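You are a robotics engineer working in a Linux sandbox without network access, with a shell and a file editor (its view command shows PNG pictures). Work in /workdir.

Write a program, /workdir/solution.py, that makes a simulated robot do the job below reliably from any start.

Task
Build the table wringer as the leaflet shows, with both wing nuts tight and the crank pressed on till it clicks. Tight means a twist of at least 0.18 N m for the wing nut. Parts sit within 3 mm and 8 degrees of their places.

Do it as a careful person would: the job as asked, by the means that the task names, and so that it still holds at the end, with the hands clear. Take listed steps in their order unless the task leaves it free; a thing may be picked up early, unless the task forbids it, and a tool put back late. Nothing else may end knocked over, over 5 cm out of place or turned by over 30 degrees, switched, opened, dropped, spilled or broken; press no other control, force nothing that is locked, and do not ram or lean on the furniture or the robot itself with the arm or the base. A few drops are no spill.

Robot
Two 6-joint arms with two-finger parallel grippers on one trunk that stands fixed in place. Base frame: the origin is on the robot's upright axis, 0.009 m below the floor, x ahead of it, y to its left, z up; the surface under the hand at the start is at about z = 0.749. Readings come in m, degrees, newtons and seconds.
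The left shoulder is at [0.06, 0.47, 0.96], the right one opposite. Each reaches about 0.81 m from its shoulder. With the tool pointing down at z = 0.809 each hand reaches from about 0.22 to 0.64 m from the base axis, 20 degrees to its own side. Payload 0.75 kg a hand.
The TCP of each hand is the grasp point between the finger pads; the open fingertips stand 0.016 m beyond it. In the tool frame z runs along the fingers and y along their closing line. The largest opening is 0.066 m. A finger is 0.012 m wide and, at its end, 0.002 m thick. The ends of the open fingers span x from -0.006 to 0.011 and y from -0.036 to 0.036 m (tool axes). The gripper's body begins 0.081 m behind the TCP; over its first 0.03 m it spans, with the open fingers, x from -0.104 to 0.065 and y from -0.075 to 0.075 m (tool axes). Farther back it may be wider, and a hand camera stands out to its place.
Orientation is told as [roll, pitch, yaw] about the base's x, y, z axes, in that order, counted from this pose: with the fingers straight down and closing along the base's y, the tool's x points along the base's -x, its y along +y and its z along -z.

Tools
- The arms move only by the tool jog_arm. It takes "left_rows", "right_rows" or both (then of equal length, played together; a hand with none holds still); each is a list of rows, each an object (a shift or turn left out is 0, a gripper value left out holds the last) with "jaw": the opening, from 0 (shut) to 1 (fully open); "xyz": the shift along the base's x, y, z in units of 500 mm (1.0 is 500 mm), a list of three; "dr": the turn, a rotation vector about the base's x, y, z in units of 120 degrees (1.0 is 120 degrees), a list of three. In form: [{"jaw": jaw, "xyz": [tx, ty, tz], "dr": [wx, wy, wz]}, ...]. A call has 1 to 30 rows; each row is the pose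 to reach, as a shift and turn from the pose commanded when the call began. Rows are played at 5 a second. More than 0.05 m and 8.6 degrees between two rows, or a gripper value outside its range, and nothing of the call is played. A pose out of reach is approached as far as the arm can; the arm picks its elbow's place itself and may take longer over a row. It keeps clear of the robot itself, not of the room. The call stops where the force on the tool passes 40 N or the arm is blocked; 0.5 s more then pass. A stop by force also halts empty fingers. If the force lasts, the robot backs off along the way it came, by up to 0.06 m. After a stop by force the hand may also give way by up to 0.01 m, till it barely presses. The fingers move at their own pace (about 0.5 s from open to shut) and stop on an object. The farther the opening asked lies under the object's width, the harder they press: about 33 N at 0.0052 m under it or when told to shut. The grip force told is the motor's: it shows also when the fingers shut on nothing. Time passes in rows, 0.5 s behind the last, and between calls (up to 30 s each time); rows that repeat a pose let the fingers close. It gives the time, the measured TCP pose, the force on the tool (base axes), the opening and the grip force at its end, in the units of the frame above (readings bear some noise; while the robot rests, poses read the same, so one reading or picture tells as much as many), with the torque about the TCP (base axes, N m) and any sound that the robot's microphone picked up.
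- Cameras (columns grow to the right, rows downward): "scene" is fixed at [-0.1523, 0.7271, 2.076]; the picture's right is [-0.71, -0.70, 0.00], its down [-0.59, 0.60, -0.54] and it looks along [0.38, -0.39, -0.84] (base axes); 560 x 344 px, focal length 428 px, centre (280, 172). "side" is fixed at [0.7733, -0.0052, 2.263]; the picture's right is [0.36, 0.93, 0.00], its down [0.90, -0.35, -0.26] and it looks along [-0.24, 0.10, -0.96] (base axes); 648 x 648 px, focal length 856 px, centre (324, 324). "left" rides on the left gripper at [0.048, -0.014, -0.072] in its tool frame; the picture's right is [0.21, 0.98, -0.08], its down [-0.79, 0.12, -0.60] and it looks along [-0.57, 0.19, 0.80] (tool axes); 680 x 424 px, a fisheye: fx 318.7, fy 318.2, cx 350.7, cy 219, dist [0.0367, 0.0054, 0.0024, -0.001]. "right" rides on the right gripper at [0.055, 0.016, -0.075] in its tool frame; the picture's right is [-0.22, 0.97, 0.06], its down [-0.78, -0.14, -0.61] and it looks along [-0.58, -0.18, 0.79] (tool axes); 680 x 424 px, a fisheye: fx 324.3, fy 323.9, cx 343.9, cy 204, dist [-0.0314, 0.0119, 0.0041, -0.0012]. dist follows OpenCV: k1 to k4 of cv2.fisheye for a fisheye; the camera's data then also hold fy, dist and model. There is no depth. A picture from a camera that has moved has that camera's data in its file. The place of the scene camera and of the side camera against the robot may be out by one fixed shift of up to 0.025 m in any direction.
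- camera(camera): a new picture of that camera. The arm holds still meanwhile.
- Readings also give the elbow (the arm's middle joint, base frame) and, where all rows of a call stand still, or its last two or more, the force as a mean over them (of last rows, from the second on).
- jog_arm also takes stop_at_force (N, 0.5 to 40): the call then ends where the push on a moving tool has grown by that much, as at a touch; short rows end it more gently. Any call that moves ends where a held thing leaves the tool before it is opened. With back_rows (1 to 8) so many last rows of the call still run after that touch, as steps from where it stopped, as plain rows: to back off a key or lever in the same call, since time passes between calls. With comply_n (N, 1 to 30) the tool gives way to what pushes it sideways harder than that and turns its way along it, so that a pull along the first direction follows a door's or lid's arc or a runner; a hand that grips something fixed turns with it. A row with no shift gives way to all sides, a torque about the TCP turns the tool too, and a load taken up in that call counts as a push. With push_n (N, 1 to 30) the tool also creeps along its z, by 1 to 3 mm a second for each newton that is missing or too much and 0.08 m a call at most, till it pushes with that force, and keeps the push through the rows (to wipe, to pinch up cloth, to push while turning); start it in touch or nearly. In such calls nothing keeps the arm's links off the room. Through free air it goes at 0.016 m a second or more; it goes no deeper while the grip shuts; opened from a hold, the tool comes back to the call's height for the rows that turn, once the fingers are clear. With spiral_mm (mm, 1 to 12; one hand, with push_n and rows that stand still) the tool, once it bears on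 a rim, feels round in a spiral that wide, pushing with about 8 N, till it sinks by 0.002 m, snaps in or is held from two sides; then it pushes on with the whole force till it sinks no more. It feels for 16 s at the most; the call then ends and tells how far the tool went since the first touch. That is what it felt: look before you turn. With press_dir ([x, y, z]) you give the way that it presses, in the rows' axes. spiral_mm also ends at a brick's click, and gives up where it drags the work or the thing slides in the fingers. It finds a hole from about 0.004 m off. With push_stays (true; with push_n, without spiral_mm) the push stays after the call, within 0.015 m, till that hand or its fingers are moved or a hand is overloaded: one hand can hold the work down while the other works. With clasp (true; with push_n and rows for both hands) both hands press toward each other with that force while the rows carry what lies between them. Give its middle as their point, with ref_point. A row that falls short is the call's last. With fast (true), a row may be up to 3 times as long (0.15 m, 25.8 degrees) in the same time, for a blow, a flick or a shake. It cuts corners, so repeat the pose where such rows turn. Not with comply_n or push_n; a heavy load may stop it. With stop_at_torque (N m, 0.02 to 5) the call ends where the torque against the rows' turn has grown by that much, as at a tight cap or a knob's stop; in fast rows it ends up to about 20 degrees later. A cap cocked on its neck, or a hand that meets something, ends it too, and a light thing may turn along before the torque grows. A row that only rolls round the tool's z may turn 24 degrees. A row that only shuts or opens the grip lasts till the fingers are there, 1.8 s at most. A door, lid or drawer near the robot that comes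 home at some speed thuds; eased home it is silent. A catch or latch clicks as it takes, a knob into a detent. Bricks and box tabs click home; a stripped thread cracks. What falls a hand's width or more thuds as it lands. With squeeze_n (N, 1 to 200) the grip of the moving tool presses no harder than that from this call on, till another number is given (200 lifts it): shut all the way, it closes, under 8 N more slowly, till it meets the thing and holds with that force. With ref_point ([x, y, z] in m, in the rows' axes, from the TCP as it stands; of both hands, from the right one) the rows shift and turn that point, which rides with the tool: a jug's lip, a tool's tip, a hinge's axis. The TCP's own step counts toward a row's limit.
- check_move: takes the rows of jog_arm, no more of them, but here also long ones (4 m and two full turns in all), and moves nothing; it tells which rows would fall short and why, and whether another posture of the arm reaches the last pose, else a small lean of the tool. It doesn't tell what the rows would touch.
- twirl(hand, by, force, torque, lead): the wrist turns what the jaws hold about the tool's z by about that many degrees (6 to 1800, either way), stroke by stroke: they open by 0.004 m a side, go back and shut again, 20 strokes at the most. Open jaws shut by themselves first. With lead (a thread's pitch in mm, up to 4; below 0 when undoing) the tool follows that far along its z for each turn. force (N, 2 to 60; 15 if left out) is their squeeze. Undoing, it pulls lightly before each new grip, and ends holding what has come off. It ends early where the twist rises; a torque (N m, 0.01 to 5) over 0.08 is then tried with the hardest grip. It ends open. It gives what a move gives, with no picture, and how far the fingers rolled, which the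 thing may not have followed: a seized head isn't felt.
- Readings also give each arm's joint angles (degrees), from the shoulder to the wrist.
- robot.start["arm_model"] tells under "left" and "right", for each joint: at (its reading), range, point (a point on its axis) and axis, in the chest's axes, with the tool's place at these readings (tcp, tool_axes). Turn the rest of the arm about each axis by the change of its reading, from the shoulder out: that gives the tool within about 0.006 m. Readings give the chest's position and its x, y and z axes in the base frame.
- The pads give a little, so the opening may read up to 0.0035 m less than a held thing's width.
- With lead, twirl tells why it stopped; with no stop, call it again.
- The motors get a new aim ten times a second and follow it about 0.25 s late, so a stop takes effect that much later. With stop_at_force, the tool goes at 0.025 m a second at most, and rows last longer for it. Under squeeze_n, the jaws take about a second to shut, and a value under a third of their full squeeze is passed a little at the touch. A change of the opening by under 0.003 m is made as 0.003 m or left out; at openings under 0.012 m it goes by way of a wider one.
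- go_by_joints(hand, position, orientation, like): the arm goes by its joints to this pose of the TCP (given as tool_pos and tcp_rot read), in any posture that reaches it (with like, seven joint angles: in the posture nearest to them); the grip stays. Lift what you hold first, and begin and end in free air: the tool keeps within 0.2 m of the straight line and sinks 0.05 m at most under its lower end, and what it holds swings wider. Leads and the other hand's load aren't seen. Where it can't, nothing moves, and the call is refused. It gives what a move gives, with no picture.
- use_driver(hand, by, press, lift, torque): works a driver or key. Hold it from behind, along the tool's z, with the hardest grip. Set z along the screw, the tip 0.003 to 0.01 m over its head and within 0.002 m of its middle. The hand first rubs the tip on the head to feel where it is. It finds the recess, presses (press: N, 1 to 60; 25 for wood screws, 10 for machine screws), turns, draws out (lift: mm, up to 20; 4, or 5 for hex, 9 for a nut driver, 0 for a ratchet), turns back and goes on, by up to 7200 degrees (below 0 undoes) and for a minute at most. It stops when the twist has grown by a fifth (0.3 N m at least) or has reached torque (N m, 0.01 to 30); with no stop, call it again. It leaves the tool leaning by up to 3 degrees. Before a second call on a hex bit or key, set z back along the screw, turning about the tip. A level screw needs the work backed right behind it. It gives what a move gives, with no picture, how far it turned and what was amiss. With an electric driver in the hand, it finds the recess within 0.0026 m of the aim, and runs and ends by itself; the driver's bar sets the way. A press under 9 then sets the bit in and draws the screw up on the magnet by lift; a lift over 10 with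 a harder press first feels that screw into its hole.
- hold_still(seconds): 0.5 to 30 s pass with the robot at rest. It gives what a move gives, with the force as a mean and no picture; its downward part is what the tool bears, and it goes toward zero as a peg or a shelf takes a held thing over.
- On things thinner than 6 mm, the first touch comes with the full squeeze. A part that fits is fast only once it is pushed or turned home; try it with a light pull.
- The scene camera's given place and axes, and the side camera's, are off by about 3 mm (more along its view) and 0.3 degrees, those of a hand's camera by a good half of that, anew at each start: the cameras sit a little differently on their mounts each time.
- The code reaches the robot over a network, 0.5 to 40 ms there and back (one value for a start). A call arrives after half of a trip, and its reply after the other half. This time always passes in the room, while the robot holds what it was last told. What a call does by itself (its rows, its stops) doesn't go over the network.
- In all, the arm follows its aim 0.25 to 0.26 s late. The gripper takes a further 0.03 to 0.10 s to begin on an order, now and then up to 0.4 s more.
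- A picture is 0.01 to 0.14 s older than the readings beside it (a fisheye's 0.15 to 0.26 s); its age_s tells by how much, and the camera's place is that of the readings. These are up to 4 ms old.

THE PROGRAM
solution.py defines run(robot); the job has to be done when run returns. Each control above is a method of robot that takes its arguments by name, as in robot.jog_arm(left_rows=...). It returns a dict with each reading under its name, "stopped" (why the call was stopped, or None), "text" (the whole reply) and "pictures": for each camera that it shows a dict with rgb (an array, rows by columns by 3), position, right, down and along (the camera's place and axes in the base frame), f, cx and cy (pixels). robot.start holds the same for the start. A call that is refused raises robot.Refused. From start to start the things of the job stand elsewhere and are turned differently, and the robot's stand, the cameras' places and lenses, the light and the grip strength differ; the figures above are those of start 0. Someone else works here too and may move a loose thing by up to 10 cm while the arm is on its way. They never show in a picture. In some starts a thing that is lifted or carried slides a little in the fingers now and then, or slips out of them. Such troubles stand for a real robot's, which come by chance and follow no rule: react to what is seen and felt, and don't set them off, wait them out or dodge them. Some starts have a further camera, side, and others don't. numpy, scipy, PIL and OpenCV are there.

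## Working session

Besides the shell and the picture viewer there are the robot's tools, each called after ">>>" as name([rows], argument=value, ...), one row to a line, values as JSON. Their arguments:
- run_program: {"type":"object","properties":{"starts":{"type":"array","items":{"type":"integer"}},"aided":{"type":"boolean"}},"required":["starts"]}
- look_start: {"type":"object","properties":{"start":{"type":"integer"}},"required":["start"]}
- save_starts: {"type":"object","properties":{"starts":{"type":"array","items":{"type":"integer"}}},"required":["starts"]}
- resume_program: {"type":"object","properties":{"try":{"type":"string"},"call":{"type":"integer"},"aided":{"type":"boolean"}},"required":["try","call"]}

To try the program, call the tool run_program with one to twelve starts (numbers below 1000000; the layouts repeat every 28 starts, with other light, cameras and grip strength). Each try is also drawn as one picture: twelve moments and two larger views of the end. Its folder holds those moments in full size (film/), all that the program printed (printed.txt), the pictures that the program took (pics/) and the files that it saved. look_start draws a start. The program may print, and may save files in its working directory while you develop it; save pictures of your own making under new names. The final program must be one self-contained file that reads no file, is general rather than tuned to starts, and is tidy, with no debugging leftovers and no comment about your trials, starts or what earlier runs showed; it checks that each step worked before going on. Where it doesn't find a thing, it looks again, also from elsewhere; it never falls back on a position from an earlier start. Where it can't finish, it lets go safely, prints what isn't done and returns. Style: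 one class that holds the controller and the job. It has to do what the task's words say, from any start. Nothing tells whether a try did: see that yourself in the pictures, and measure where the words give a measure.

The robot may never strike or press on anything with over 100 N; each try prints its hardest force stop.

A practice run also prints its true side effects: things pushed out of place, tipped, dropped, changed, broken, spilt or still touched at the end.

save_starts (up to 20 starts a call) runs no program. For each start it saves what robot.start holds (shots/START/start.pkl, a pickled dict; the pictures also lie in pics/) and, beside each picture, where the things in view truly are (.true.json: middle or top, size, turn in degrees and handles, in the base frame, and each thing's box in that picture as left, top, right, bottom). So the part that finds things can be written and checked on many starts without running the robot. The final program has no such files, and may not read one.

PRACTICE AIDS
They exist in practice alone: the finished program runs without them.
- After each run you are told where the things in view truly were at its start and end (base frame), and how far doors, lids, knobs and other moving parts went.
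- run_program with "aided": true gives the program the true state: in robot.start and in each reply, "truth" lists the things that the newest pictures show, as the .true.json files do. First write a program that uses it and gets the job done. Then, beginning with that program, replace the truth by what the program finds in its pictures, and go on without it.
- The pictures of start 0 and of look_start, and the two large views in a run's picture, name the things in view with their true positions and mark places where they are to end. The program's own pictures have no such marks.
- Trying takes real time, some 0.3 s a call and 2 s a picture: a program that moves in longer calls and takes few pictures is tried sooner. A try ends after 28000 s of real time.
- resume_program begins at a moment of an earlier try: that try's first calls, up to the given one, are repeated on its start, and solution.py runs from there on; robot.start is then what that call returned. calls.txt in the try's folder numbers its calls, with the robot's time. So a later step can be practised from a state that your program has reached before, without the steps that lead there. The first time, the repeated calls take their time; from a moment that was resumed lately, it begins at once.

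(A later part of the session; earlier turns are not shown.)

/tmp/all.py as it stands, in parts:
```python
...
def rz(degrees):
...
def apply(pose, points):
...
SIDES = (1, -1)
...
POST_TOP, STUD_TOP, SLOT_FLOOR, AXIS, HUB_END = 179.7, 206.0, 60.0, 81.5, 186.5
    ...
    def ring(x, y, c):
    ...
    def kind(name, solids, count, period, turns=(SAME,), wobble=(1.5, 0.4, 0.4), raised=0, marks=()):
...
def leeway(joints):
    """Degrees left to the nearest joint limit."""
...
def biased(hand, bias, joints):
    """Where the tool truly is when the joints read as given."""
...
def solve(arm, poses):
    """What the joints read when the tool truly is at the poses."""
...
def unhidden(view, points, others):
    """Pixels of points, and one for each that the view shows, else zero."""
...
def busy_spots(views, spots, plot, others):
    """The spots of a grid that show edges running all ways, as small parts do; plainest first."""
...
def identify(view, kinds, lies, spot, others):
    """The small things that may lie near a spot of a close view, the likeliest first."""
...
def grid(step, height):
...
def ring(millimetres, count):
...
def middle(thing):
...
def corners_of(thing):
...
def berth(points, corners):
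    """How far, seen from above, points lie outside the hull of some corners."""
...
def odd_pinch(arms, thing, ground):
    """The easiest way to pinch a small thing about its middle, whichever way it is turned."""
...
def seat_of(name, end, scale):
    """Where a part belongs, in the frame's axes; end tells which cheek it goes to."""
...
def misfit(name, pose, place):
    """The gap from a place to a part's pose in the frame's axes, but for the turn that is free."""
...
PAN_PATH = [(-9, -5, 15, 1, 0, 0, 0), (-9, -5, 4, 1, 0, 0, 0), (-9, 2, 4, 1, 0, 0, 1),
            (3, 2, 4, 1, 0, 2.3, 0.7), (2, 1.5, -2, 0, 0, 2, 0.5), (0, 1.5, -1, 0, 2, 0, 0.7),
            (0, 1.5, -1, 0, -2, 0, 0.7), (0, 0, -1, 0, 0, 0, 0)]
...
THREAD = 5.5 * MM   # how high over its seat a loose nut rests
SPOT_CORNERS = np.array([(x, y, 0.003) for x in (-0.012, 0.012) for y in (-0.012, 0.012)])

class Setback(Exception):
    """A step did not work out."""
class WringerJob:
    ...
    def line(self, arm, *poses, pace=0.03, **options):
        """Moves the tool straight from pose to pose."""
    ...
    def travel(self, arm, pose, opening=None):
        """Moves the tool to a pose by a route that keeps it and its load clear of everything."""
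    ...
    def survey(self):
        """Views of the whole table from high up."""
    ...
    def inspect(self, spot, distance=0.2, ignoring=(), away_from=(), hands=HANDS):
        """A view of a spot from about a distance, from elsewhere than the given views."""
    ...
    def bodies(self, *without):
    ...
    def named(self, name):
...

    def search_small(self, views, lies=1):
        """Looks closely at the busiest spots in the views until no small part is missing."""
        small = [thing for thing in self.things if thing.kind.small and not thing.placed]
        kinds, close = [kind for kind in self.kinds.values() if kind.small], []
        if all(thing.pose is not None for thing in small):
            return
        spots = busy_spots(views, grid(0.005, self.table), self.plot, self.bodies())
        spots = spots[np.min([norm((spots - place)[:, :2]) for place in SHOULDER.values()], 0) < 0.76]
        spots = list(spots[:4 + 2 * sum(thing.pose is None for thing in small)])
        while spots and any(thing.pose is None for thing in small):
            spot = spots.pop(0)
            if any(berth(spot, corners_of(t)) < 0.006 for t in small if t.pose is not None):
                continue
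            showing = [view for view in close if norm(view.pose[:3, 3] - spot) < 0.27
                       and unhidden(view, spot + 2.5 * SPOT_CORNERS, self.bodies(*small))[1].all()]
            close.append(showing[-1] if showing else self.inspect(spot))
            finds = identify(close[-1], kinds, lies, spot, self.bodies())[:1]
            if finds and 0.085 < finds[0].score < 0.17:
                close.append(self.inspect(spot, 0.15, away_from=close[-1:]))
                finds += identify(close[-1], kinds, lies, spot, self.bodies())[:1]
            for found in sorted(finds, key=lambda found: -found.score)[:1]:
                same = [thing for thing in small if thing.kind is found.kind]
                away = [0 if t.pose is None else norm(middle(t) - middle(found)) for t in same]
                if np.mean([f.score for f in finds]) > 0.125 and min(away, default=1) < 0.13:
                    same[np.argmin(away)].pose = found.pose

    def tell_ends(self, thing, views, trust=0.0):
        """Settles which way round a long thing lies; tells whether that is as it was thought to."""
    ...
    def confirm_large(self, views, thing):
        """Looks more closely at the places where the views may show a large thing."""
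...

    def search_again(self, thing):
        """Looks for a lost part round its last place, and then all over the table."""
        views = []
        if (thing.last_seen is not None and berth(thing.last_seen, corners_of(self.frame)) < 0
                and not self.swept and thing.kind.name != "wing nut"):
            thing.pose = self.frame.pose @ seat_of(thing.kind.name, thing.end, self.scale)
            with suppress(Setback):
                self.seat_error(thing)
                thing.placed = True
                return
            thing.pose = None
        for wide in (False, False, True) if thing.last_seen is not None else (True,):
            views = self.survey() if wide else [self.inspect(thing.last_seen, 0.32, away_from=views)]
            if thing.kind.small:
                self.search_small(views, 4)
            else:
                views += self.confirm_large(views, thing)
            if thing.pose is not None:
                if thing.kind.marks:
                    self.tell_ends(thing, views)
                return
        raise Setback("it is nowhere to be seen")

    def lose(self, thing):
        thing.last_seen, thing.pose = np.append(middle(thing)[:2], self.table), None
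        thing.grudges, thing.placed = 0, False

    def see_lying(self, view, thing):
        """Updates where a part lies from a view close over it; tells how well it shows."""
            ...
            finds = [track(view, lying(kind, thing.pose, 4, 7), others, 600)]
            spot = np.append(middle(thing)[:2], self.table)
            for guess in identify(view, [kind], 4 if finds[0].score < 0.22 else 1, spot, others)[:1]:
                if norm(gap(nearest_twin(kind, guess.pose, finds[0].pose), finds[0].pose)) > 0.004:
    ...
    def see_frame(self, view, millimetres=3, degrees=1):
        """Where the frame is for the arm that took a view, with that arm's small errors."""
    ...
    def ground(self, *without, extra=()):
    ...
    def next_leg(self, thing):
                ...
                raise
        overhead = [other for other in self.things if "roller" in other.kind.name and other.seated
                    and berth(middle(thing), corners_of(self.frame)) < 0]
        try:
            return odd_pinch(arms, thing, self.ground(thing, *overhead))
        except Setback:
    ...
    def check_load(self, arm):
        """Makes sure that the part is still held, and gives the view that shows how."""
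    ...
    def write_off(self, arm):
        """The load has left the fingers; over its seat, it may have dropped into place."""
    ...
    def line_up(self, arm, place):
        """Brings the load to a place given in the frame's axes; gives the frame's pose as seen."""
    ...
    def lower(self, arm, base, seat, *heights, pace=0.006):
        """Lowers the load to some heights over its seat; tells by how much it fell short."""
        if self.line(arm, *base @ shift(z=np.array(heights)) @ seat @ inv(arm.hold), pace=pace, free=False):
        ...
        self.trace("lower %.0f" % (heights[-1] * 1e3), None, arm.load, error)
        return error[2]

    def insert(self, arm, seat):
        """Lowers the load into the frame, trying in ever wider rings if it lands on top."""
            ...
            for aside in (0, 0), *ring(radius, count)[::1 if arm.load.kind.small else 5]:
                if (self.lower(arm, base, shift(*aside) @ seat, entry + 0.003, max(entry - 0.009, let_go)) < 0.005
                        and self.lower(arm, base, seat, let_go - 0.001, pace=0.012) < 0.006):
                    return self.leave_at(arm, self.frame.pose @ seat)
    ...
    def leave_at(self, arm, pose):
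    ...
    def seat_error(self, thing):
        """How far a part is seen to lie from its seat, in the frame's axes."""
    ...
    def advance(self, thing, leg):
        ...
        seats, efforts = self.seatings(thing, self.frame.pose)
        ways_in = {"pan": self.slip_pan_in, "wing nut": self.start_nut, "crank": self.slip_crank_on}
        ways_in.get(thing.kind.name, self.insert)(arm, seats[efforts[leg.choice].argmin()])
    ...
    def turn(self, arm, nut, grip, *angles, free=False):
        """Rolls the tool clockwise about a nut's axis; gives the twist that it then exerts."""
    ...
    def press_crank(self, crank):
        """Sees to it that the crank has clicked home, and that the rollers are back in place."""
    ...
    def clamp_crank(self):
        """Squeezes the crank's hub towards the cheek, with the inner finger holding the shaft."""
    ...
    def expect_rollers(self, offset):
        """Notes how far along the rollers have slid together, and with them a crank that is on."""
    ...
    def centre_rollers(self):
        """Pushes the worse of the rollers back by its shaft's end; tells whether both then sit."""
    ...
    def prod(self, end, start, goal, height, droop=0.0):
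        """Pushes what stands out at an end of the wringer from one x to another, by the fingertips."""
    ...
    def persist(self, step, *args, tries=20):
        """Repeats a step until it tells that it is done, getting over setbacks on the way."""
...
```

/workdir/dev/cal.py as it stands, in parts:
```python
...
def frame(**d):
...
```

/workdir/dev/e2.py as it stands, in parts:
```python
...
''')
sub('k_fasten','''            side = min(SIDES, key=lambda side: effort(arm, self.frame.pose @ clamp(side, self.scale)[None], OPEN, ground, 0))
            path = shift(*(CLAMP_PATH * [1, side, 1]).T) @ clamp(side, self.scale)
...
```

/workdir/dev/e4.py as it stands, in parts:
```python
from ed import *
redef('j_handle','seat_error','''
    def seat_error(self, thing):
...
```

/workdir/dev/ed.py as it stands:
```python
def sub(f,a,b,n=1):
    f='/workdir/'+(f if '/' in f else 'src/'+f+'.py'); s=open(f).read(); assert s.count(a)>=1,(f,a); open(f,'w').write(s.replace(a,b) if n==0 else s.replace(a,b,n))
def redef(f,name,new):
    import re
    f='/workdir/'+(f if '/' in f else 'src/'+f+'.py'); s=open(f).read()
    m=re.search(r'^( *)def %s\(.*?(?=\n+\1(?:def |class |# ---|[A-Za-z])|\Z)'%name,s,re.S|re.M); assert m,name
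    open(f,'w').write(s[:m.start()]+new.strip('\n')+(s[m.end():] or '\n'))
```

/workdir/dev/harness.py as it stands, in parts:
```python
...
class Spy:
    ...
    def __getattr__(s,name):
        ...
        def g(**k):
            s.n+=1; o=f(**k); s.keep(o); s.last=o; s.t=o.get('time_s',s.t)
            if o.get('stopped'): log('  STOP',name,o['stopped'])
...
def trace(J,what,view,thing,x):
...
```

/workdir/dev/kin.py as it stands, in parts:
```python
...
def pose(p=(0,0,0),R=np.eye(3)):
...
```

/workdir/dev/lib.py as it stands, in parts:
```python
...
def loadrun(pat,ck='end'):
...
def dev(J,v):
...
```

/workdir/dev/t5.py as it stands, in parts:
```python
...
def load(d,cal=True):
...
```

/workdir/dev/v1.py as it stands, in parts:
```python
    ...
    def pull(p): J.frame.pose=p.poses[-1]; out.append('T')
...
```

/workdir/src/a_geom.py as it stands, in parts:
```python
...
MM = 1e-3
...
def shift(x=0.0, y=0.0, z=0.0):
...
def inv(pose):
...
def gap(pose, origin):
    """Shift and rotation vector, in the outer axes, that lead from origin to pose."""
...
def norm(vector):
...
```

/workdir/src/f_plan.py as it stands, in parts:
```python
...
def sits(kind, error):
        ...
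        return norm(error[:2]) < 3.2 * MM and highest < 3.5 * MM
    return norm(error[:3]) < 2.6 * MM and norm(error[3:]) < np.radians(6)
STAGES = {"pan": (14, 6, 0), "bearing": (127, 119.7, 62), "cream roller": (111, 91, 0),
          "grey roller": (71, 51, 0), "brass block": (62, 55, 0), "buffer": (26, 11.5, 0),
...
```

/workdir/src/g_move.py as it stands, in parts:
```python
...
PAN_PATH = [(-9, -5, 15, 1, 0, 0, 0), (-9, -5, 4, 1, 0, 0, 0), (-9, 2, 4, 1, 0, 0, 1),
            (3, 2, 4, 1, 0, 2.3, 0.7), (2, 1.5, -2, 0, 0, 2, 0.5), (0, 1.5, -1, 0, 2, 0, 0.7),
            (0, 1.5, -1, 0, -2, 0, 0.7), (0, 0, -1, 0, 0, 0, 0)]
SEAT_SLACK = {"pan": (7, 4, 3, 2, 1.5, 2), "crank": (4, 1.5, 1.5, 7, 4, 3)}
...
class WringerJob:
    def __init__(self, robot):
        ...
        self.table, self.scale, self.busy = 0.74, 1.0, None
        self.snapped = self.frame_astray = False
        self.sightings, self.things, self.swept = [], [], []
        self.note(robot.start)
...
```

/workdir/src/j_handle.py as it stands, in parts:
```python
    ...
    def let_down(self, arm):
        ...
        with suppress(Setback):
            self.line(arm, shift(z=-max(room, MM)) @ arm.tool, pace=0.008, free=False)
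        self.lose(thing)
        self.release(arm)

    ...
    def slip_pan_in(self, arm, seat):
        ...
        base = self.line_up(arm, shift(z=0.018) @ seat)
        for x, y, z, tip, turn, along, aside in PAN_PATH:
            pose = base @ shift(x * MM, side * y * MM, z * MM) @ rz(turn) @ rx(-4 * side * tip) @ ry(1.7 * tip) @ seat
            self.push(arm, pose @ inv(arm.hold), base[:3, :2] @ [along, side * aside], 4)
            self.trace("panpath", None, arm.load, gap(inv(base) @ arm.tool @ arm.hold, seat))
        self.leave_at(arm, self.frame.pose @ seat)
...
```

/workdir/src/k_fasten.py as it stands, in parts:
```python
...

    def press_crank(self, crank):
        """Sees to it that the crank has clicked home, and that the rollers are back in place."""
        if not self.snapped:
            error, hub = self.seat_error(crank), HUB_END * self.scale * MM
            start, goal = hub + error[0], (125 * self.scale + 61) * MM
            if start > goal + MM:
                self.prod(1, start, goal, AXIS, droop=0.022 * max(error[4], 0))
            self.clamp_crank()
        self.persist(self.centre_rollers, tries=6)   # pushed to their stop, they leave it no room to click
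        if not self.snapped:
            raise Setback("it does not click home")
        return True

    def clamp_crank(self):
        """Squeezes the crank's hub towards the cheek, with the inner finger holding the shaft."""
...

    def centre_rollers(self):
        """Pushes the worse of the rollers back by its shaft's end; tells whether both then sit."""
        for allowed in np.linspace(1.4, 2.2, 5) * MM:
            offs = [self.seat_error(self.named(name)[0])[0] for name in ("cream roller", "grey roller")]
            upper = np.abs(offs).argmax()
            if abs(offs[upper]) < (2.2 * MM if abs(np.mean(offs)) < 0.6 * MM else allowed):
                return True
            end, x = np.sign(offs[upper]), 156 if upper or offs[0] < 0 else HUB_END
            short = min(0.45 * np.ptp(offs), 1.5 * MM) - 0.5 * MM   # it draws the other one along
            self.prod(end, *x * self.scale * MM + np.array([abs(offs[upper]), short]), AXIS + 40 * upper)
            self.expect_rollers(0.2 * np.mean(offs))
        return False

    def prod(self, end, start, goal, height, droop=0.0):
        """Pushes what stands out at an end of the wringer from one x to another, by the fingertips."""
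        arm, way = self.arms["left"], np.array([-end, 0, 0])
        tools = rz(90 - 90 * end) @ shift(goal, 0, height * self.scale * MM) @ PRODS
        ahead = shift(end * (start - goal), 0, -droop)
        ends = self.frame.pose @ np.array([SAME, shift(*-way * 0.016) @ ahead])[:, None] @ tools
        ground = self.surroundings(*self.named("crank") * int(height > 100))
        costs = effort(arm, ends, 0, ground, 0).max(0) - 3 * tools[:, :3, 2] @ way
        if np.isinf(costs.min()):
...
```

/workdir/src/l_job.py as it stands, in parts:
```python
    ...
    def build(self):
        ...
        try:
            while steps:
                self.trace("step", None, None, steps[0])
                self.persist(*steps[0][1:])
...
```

```bash
cd /workdir/dev; python - <<'E'
from ed import *
sub('f_plan','''    return norm(error[:3]) < 2.6 * MM and norm(error[3:]) < np.radians(6)
STAGES =''','''    along = 2.6 if "roller" in kind.name else 5   # slots, pegs and studs leave the others little play
    return norm(error[:3] / [along, 5, 3.5]) < MM and norm(error[3:]) < np.radians(7)


STAGES =''')
sub('j_handle','''            self.line(arm, shift(z=-max(room, MM)) @ arm.tool, pace=0.008, free=False)
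        self.lose(thing)
''','''            self.line(arm, shift(z=-max(room, MM)) @ arm.tool, pace=0.008, free=False)
        self.write_off(arm)
''')
sub('g_move','''            (3, 2, 4, 1, 0, 2.3, 0.7), (2, 1.5, -2, 0, 0, 2, 0.5), (0, 1.5, -1, 0, 2, 0, 0.7),
            (0, 1.5, -1, 0, -2, 0, 0.7), (0, 0, -1, 0, 0, 0, 0)]''','''            (3, 2, 4, 1, 0, 2.3, 0.7), (3, 2, 9, 1.6, 0, 2.8, 0.7), (3, 2, 12.5, 2, 0, 4, 0.7),
            (2, 1.5, -2, 0, 0, 2, 0.5), (0, 1.5, -1, 0, 2, 0, 0.7), (0, 1.5, -1, 0, -2, 0, 0.7),
            (0, 0, -1, 0, 0, 0, 0)]''')
sub('j_handle','''        for x, y, z, tip, turn, along, aside in PAN_PATH:
''','''        for x, y, z, tip, turn, along, aside in PAN_PATH:
            if tip > 1 and gap(inv(base) @ arm.tool @ arm.hold, seat)[0] > -4 * MM:
                continue   # it is tipped farther only where it has caught on the rim
''')
redef('k_fasten','press_crank','''    def press_crank(self, crank):
        """Sees to it that the crank has clicked home."""
        if not self.snapped:
            error, hub = self.seat_error(crank), HUB_END * self.scale * MM
            start, goal = hub + error[0], (125 * self.scale + 61) * MM
            if start > goal + MM:
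                self.prod(1, start, goal, AXIS, droop=0.022 * max(error[4], 0))
            self.clamp_crank()
        if not self.snapped:   # pushed to their stop, the rollers leave it no room to click
            self.persist(self.centre_rollers, tries=2)
        if not self.snapped:
            raise Setback("it does not click home")
        return True
''')
redef('k_fasten','centre_rollers','''    def centre_rollers(self):
        """Pushes the worse of the rollers back by its shaft's end; tells whether both then sit.

        For each end it learns how much farther than meant the fingers push it.
        """
        rollers, meant = [self.named(name)[0] for name in ("cream roller", "grey roller")], None
        for allowed in np.linspace(1.4, 2.2, 5) * MM:
            offs = [self.seat_error(roller)[0] for roller in rollers]
            if meant:
                end, upper, short = meant
                self.overshoots[end, upper] += np.clip(0.8 * (short - end * offs[upper]), -MM, 2 * MM)
            upper = np.abs(offs).argmax()
            if abs(offs[upper]) < (2.2 * MM if abs(np.mean(offs)) < 0.6 * MM else allowed):
                return True
            end, x = int(np.sign(offs[upper])), 156 if upper or offs[0] < 0 else HUB_END
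            short = min(0.45 * np.ptp(offs), 1.5 * MM)   # it draws the other one along
            meant, early = (end, upper, short), np.clip(self.overshoots[end, upper], -2 * MM, 4 * MM)
            self.prod(end, *x * self.scale * MM + early + np.array([abs(offs[upper]), short]), AXIS + 40 * upper)
            self.expect_rollers(0.2 * np.mean(offs))
        return False
''')
sub('g_move','''        self.snapped = self.frame_astray = False
''','''        self.snapped, self.frame_astray, self.overshoots = False, False, defaultdict(float)
''')
sub('l_job','''        try:
            while steps:''','''        steps.append(("centring the rollers", self.centre_rollers))
        try:
            while steps:''')
E
head -20 ../src/a_geom.py
for f in ../runs/06[3-6]_*/out.txt; do echo -n "$(echo $f | cut -d/ -f3 | cut -c10-): "; awk '/clamp shut/{c=1} c&&/clamp shut|prod [0-9-]/' $f | head -5 | sed -E 's/ +/ /g; s/.*(clamp|prod [0-9.-]+) .*\[ ?([-0-9.]+) .*\] T eng.*cream (\S+) grey (\S+)/\1 e\2 >\3,\4;/' | tr '\n' ' '; echo; done | grep prod | sed -E 's/clamp e[-0-9.]+ >//' | cut -c1-160
```

```text
"""Builds the table wringer with two soft arms, guided by the hand cameras."""
import time
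from contextlib import suppress
from types import SimpleNamespace as Record

import cv2
import numpy as np
from scipy.ndimage import minimum_filter1d
from scipy.spatial import ConvexHull
from scipy.spatial.transform import Rotation

MM = 1e-3
SAME = np.eye(4)


# ---------------------------------------------------------------- rigid motions

def spin(vector):
    """Pose that turns about a rotation vector given in radians."""
    out = np.eye(4)
10: -4.7,-4.1; prod 5.0 e0. >-0.0,1.0; 
11: -3.4,-4.0; prod 4.2 e-0.4 >-1.4,-1.0; 
12: -2.9,-2.0; prod 3.5 e-1.3 >2.1,1.0; 
7: -7.3,-7.3; prod 7.6 e5.7 >8.2,7.3; prod 6.2 e-0.3 >1.9,-0.0; prod 1.3 e1. >0.9,-1.0; 
8: -7.2,-7.0; prod 8.4 e3.7 >-3.2,5.0; 
16: -4.5,-4.0; prod 4.9 e-0.1 >0.5,1.1; 
17: -3.3,-4.0; prod 4.5 e0.3 >0.7,1.0; 
19: -2.7,-3.4; prod 3.5 e0.6 >2.9,3.2; prod 3.2 e0.7 >-0.3,0.0; 
20: -0.0,-2.0; prod 1.8 e-0.6 >3.1,1.0; prod 2.5 e2.1 >-0.0,-1.2; 
21: -3.3,-3.6; prod 4.6 e-1.1 >1.0,2.2; 
23: -3.2,-2.0; prod 3.5 e-0.7 >-1.2,0.2; 
24: -7.8,-7.9; prod 8.6 e9.5 >-2.8,9.2; prod 8.1 e-9.9 >-6.8,-9.1; prod 8.1 e7.9 >-3.8,8.2; prod 5.9 e-0.1 >-8.8,1.1; 
25: -3.7,-1.6; prod 2.7 e-1.3 >-0.9,0.3; 
26: -7.6,-6.9; prod 8.1 e3.7 >7.5,7.2; prod 7.4 e0. >4.4,-1.0; prod 3.0 e0.7 >-0.6,-5.9; prod 4.3 e5.5 >4.4,7.2; 
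115: -5.8,-4.9; prod 5.8 e-0.9 >-0.9,-0.7; 
117: -1.7,-1.7; prod 2.6 e-1.1 >2.3,1.8; prod 2.7 e0.9 >-3.5,-4.0; prod 4.5 e-0.2 >3.2,2.7; prod 3.3 e0.3 >-3.5,-4.0; 
125: -6.5,-4.4; prod 6.2 e-0.6 >1.3,2.8; 
130: -8.7,-7.2; prod 7.5 e-1.1 >-2.4,-1.2; prod 1.9 e-0.9 >-1.5,-1.2; 
134: -5.7,-3.9; prod 5.9 e-0.5 >2.4,2.2; prod 2.1 e0.4 >-2.7,-1.8; prod 3.4 e-0.4 >1.4,1.4; 
136: -8.7,-8.2; prod 8.0 e0. >-0.6,-2.1; 
```

```bash
cd /workdir/dev; sed -i 's/^import time$/import time\nfrom collections import defaultdict/' ../src/a_geom.py; for f in ../runs/066_*/out.txt; do echo -n "$(echo $f | cut -d/ -f3 | cut -c10-): "; grep -E "lower [0-9]+ wing|pulltest" $f | sed -E 's/ +/ /g; s/^ ?([0-9]+) [0-9]+ (lower|pulltest) \S+ wing \[ ?(\S+) (\S+) (\S+) .*/\2 \3,\4,\5;/; s/lower //; s/pulltest (.*);/PT \1 ||/' | tr '\n' ' '; echo; done; ./lo 066_start117 620 640 'frame frame' | cut -c1-120 | tail -n +2
```

```text
115: -0.6,-0.8,0.5; PT -1.3,-0.9,-8.3 || -0.,-0.9,4.8; -0.3,0.8,5.7; -0.4,1.,5.8; 0.5,-1.4,4.2; PT 0.3,-1.6,-7.6 || 
117: 0.8,0.,6.1; 4.6,-0.1,6.1; 5.7,0.6,6.3; 2.8,1.,6.2; 1.8,1.4,6.3; 2.5,1.4,6.5; 2.4,-0.1,6.4; 3.6,-0.9,6.3; PT 1.,-0.2,-3.8 || 2.6,2.7,2.7; PT -1.,-6.1,-1.5 || 1.4,4.9,6.9; -0.6,0.6,3.5; PT -0.9,-1.,7.5 || -1.5,2.3,3.9; PT -1.9,-0.5,-4.1 || 
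121: 
125: 0.4,-0.4,4.6; 1.1,-1.1,5.3; 1.9,-0.5,9.; 1.5,0.,6.5; 0.2,0.9,5.6; 0.8,1.4,6.; 0.2,-0.4,5.5; 1.4,-0.,5.9; PT 0.5,1.2,-1.5 || -1.2,1.4,4.4; PT -0.6,-0.3,-4.3 || 
130: -0.8,0.7,6.4; -0.7,0.5,3.; PT -0.8,2.,-5.5 || -0.7,1.4,2.; PT -0.9,1.3,-7.1 || 
134: 1.6,1.9,4.1; PT 0.6,2.3,-2.6 || 2.3,3.,9.6; 2.2,1.8,9.5; 0.8,1.1,9.6; 1.2,1.9,9.7; 1.4,0.5,10.1; 0.4,1.2,9.8; 0.9,2.7,9.1; 1.4,1.2,9.3; PT -2.9,1.3,-3.5 || 
136: 0.7,0.8,3.4; PT 1.,1.7,-5.8 || -3.5,1.7,4.1; PT -2.5,1.4,5.7 || -1.9,0.3,8.1; -2.2,-0.5,8.4; -2.,0.3,8.1; -1.8,-0.9,8.; -1.4,-0.7,7.8; -1.6,-1.4,7.8; -1.5,-1.1,7.8; -0.5,1.3,2.6; PT -0.5,1.,-6.8 || 
 621 935 lying wing s39 w37 n114 [0.6 0.3 0.1 -0.4 -3 -0.1] 
 622 937 grasp wing [-0.1 -0.8 -0.7 -0.1 0 0.2] 
 625 940 load wing s27 w23 n87 [-0.8 -0.2 -0.8 0.9 0.5 -1.1] dw -3.2
 627 946 load wing s19 w15 n83 [-1.5 -0.1 -0.4 0.2 0.1 -0.1] dw -5.4
 627 946 lineup wing [-2.8 -2 16 0.3 0 0 ] 
 629 948 load wing s20 w15 n83 [-0.2 0 0.1 0.3 -0.9 -0.5] dw -5.4
 629 948 lineup wing [0.8 1 0.3 -0.4 0.8 0 ] 
 630 951 lower 3 wing [2.6 2.7 2.7 0.9 -0.6 -0.6] 
 633 958 load wing s14 w11 n83 [-8.5 -0.4 5.2 0.1 -3.1 0.5] dw -7.3
 633 958 pulltest 11.1 wing [-1 -6.1 -1.5 -1.7 -1.4 0 ] 
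 635 961 TEXT heard: thud
 638 966 nut wing s11 w12 n96 [3.2 -1.7 -1.9 0 0 -13.6] 
 638 966 SETBACK it is not on its stud [persist>fit_part>tighten]
The wringer is built.
```

```bash
cd /workdir/dev; python - <<'E'
from ed import *
sub('h_look','''    def search_small(self, views, lies=1):
        """Looks closely at the busiest spots in the views until no small part is missing."""''','''    def below(self, point):
        """The spot under a point: on the table, or else on the frame's base or in its pan."""
        return np.append(point[:2], self.table + DECK * (berth(point, corners_of(self.frame)) < 0))

    def search_small(self, views, lies=1, height=0.0):
        """Looks closely at the busiest spots at a height until no small part is missing."""''')
sub('h_look','''        spots = busy_spots(views, grid(0.005, self.table), self.plot, self.bodies())
''','''        spots = busy_spots(views, grid(0.005, self.table + height), shift(z=height) @ self.plot, self.bodies())
        spots = spots[berth(spots, corners_of(self.frame)) < (0 if height else np.inf)]
''')
redef('h_look','search_again','''    def search_again(self, thing):
        """Looks for a lost part in its seat, round its last place, and then all over the table."""
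        views, places = [], [thing.last_seen] * 2 * (thing.last_seen is not None)
        outside = berth(places[0], corners_of(self.frame)) if places else np.inf
        if outside < 0 and not self.swept and thing.kind.name != "wing nut":
            thing.pose = self.frame.pose @ seat_of(thing.kind.name, thing.end, self.scale)
            with suppress(Setback):
                self.seat_error(thing)
                thing.placed = True
                return
            thing.pose = None
        if outside < 0.1:
            places += [apply(self.frame.pose, [0.07 * x, 0.015 * y, DECK]) for x in SIDES for y in SIDES]
        for place in (*places, None):
            views = self.survey() if place is None else [self.inspect(place, 0.3, away_from=views)]
            if thing.kind.small:
                for height in (0, DECK) if outside < 0.1 else (0,):
                    self.search_small(views, 4, height)
            else:
                views += self.confirm_large(views, thing)
            if thing.pose is not None:
                if thing.kind.marks:
                    self.tell_ends(thing, views)
                return
        raise Setback("it is nowhere to be seen")
''')
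sub('h_look','thing.last_seen, thing.pose = np.append(middle(thing)[:2], self.table), None','thing.last_seen, thing.pose = self.below(middle(thing)), None')
sub('h_look','''            spot = np.append(middle(thing)[:2], self.table)
''','''            spot = self.below(middle(thing))
''')
sub('g_move','''SPOT_CORNERS =''','''DECK = 10.5 * MM    # just over the frame's base and the floor of its pan
SPOT_CORNERS =''')
sub('i_plan','''        overhead = [other for other in self.things if "roller" in other.kind.name and other.seated
                    and berth(middle(thing), corners_of(self.frame)) < 0]
        try:
            return odd_pinch(arms, thing, self.ground(thing, *overhead))''','''        try:
            return odd_pinch(arms, thing, ground)''')
sub('j_handle','''tells by how much it fell short."""''','''tells by how much it is then off."""''')
sub('j_handle','''        return error[2]

    def insert''','''        return error[:3]

    def insert''')
sub('j_handle','''                if (self.lower(arm, base, shift(*aside) @ seat, entry + 0.003, max(entry - 0.009, let_go)) < 0.005
                        and self.lower(arm, base, seat, let_go - 0.001, pace=0.012) < 0.006):''','''                off = self.lower(arm, base, shift(*aside) @ seat, entry + 0.003, max(entry - 0.009, let_go))
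                if off[2] < 0.005 and self.lower(arm, base, seat, let_go - 0.001, pace=0.012)[2] < 0.006:''')
redef('k_fasten','start_nut','''    def check_wings(self, arm, misses):
        """Makes sure that a nut is held upright, and by the very tips of its wings."""
        if arm.hold[2, 2] > -np.cos(np.radians(13)) or arm.grip.width - arm.width > (2.8 + misses / 3) * MM:
            raise Setback("it sits askew in the fingers")

    def feel_for_stud(self, arm, base, seat, entry):
        """Sets a nut down here and there round its stud; gives the pose that it is pressed towards.

        That is where it has sunk on, or else where it got deepest.
        """
        drift, tried = np.zeros(2), []
        for aside in (0, 0), (0, 0), *ring(1.4, 6), None:
            aim = min(tried, key=lambda one: one[0])[1] if aside is None else shift(*aside - drift) @ seat
            off = self.lower(arm, base, aim, entry + 0.003, entry - 0.008, pace=0.004)
            if off[2] < 0.0045:
                break
            drift, tried = drift + (off[:2] - drift) / (len(tried) + 1.5), [*tried, (off[2], aim)]
        return base @ shift(z=entry - 0.008) @ aim

    def start_nut(self, arm, seat):
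        """Turns a nut, held by the tips of its wings, onto its stud until it bears a pull."""
        lined_up, entry, _ = np.array(STAGES["wing nut"]) * self.scale * MM
        misses = sum(nut.failures for nut in self.named("wing nut") if not nut.seated) - 1
        self.check_wings(arm, misses)
        seats = seat @ rz(np.arange(0, 360, 5))
        seat = seats[np.abs(solve(arm, self.frame.pose @ seats @ inv(arm.hold))[:, 5] + 155).argmin()]
        aim = shift(*rz(152 * misses)[:2, 0] * MM * (misses > 2)) @ seat
        self.travel(arm, self.frame.pose @ shift(z=lined_up + 0.012) @ aim @ inv(arm.hold))
        base, grip = self.line_up(arm, shift(z=lined_up) @ aim), inv(arm.hold)
        self.check_wings(arm, misses)
        angles = np.arange(0, 311, 10)
        free = leeway(solve(arm, base @ shift(z=entry + 0.004) @ aim @ rz(-angles) @ grip)) > -3
        most = angles[np.cumprod(free) > 0].max(initial=0)
        if most < 240:
            raise Setback("the wrist cannot turn it far enough")
        self.turn(arm, self.feel_for_stud(arm, base, aim, entry), grip, most / 3, most * 2 / 3, most)
        resting = arm.tool
        self.line(arm, shift(z=0.01) @ resting, pace=0.006, free=False)
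        base = self.see_frame(self.check_load(arm))
        off = gap(arm.load.pose, base @ seat)
        self.trace("pulltest %.1f" % (gap(arm.tool, resting)[2] * 1e3), None, arm.load, misfit("wing nut", inv(base) @ arm.load.pose, shift(z=entry) @ seat))
        if off[2] > entry + 0.001 or norm(off[:2]) > 0.0045:
            raise Setback("its thread does not catch")
        self.line(arm, resting, pace=0.006, free=False)
        self.leave_at(arm, shift(z=THREAD) @ self.frame.pose @ seat)
''')
E
sed -i 's/            s.n+=1; o=f(\*\*k)/            if s.n>globals().get("CAP",1900): raise RuntimeError("cap")\n            s.n+=1; o=f(**k)/' harness.py
cat > q26.py <<'E'
from lib import *
J,V,seen=loadrun('065_start5'); p=np.array([.449,.548,.765]); k=0
for v in V:
    if 610<v.n<1000 and v.hand=='left':
        T=biased(v.hand,v.bias,v.joints)
        if norm(T[:3,3]-p)>.33: continue
        v=dev(J,v)
        if unhidden(v,p+SPOT_CORNERS,J.bodies())[1].mean()<.7: v.rgb=None; continue
        S=busy_spots([v],grid(.005,J.table+DECK),shift(z=DECK)@J.plot,J.bodies()); S=S[berth(S,corners_of(J.frame))<0]
        f=identify(v,[J.kinds['wing nut']],4,J.below(p),J.bodies())[:1]
        print(v.n,norm(v.pose[:3,3]-p).round(2),(norm((S-p)[:,:2])*1e3).round()[:8],[round(x.score,2) for x in f]); k+=1
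        if k>6: break
E
python q26.py
```

```text
612 0.3 [] [np.float64(0.04)]
620 0.29 [] [np.float64(0.19)]
622 0.28 [] [np.float64(0.09)]
626 0.24 [] [np.float64(0.04)]
706 0.3 [] [np.float64(0.16)]
708 0.31 [] [np.float64(0.08)]
774 0.3 [] [np.float64(0.03)]
```

```bash
cd /workdir; ls; wc -l src/*; ls dev | head -100; ls runs | tail -10; free -g
```

```text
__pycache__
dev
moves.txt
pics
runs
shots
solution.py
src
start0
   145 src/a_geom.py
   144 src/b_shape.py
   229 src/c_parts.py
   132 src/d_arm.py
   250 src/e_see.py
   235 src/f_find.py
   356 src/f_plan.py
    91 src/f_tow.py
   193 src/g_move.py
   363 src/h_look.py
    76 src/i_plan.py
   354 src/j_handle.py
   234 src/k_fasten.py
    86 src/l_job.py
     4 src/m_run.py
  2892 total
a.png
b.png
base0.py
bel
c1.py
c2.py
c3.py
c4.py
c5.py
c6.py
c7.py
c8.py
c9.py
cal.py
cq
cr
ct.py
e1.py
e2.py
e3.py
e4.py
ed.py
exp.txt
fin.py
fs.py
fs2.py
fs3.py
harness.py
ids
kin.py
lg
lib.py
lo
m1.py
m2.py
m3.py
mk
moves.txt
n1.py
nz
o0.txt
o1.txt
obs18.pkl
off18.pkl
p1.py
p2.py
p7.py
p8.py
p9.py
pall
par
plan_view.py
pv
q10.py
q11.py
q16.py
q17.py
q18.py
q19.py
q20.py
q21.py
q22.py
q23.py
q24.py
q25.py
q26.py
q3.py
q4.py
q5.py
q6.py
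q7.py
q8.py
q9.py
replay.py
rs
sb
sl.py
sl2.py
t1.py
t10.py
t11.py
t12.py
t13.py
t14.py
t15.py
t16.py
t17.py
t18.py
t2.py
t20.py
t21.py
t3.py
t4.py
t5.py
t6.py
t7.py
t8.py
t9.py
tl
tv.py
065_start3
065_start5
065_start9
066_start115
066_start117
066_start121
066_start125
066_start130
066_start134
066_start136
               total        used        free      shared  buff/cache   available
Mem:               3           0           3           0           0           3
Swap:              0           0           0
```

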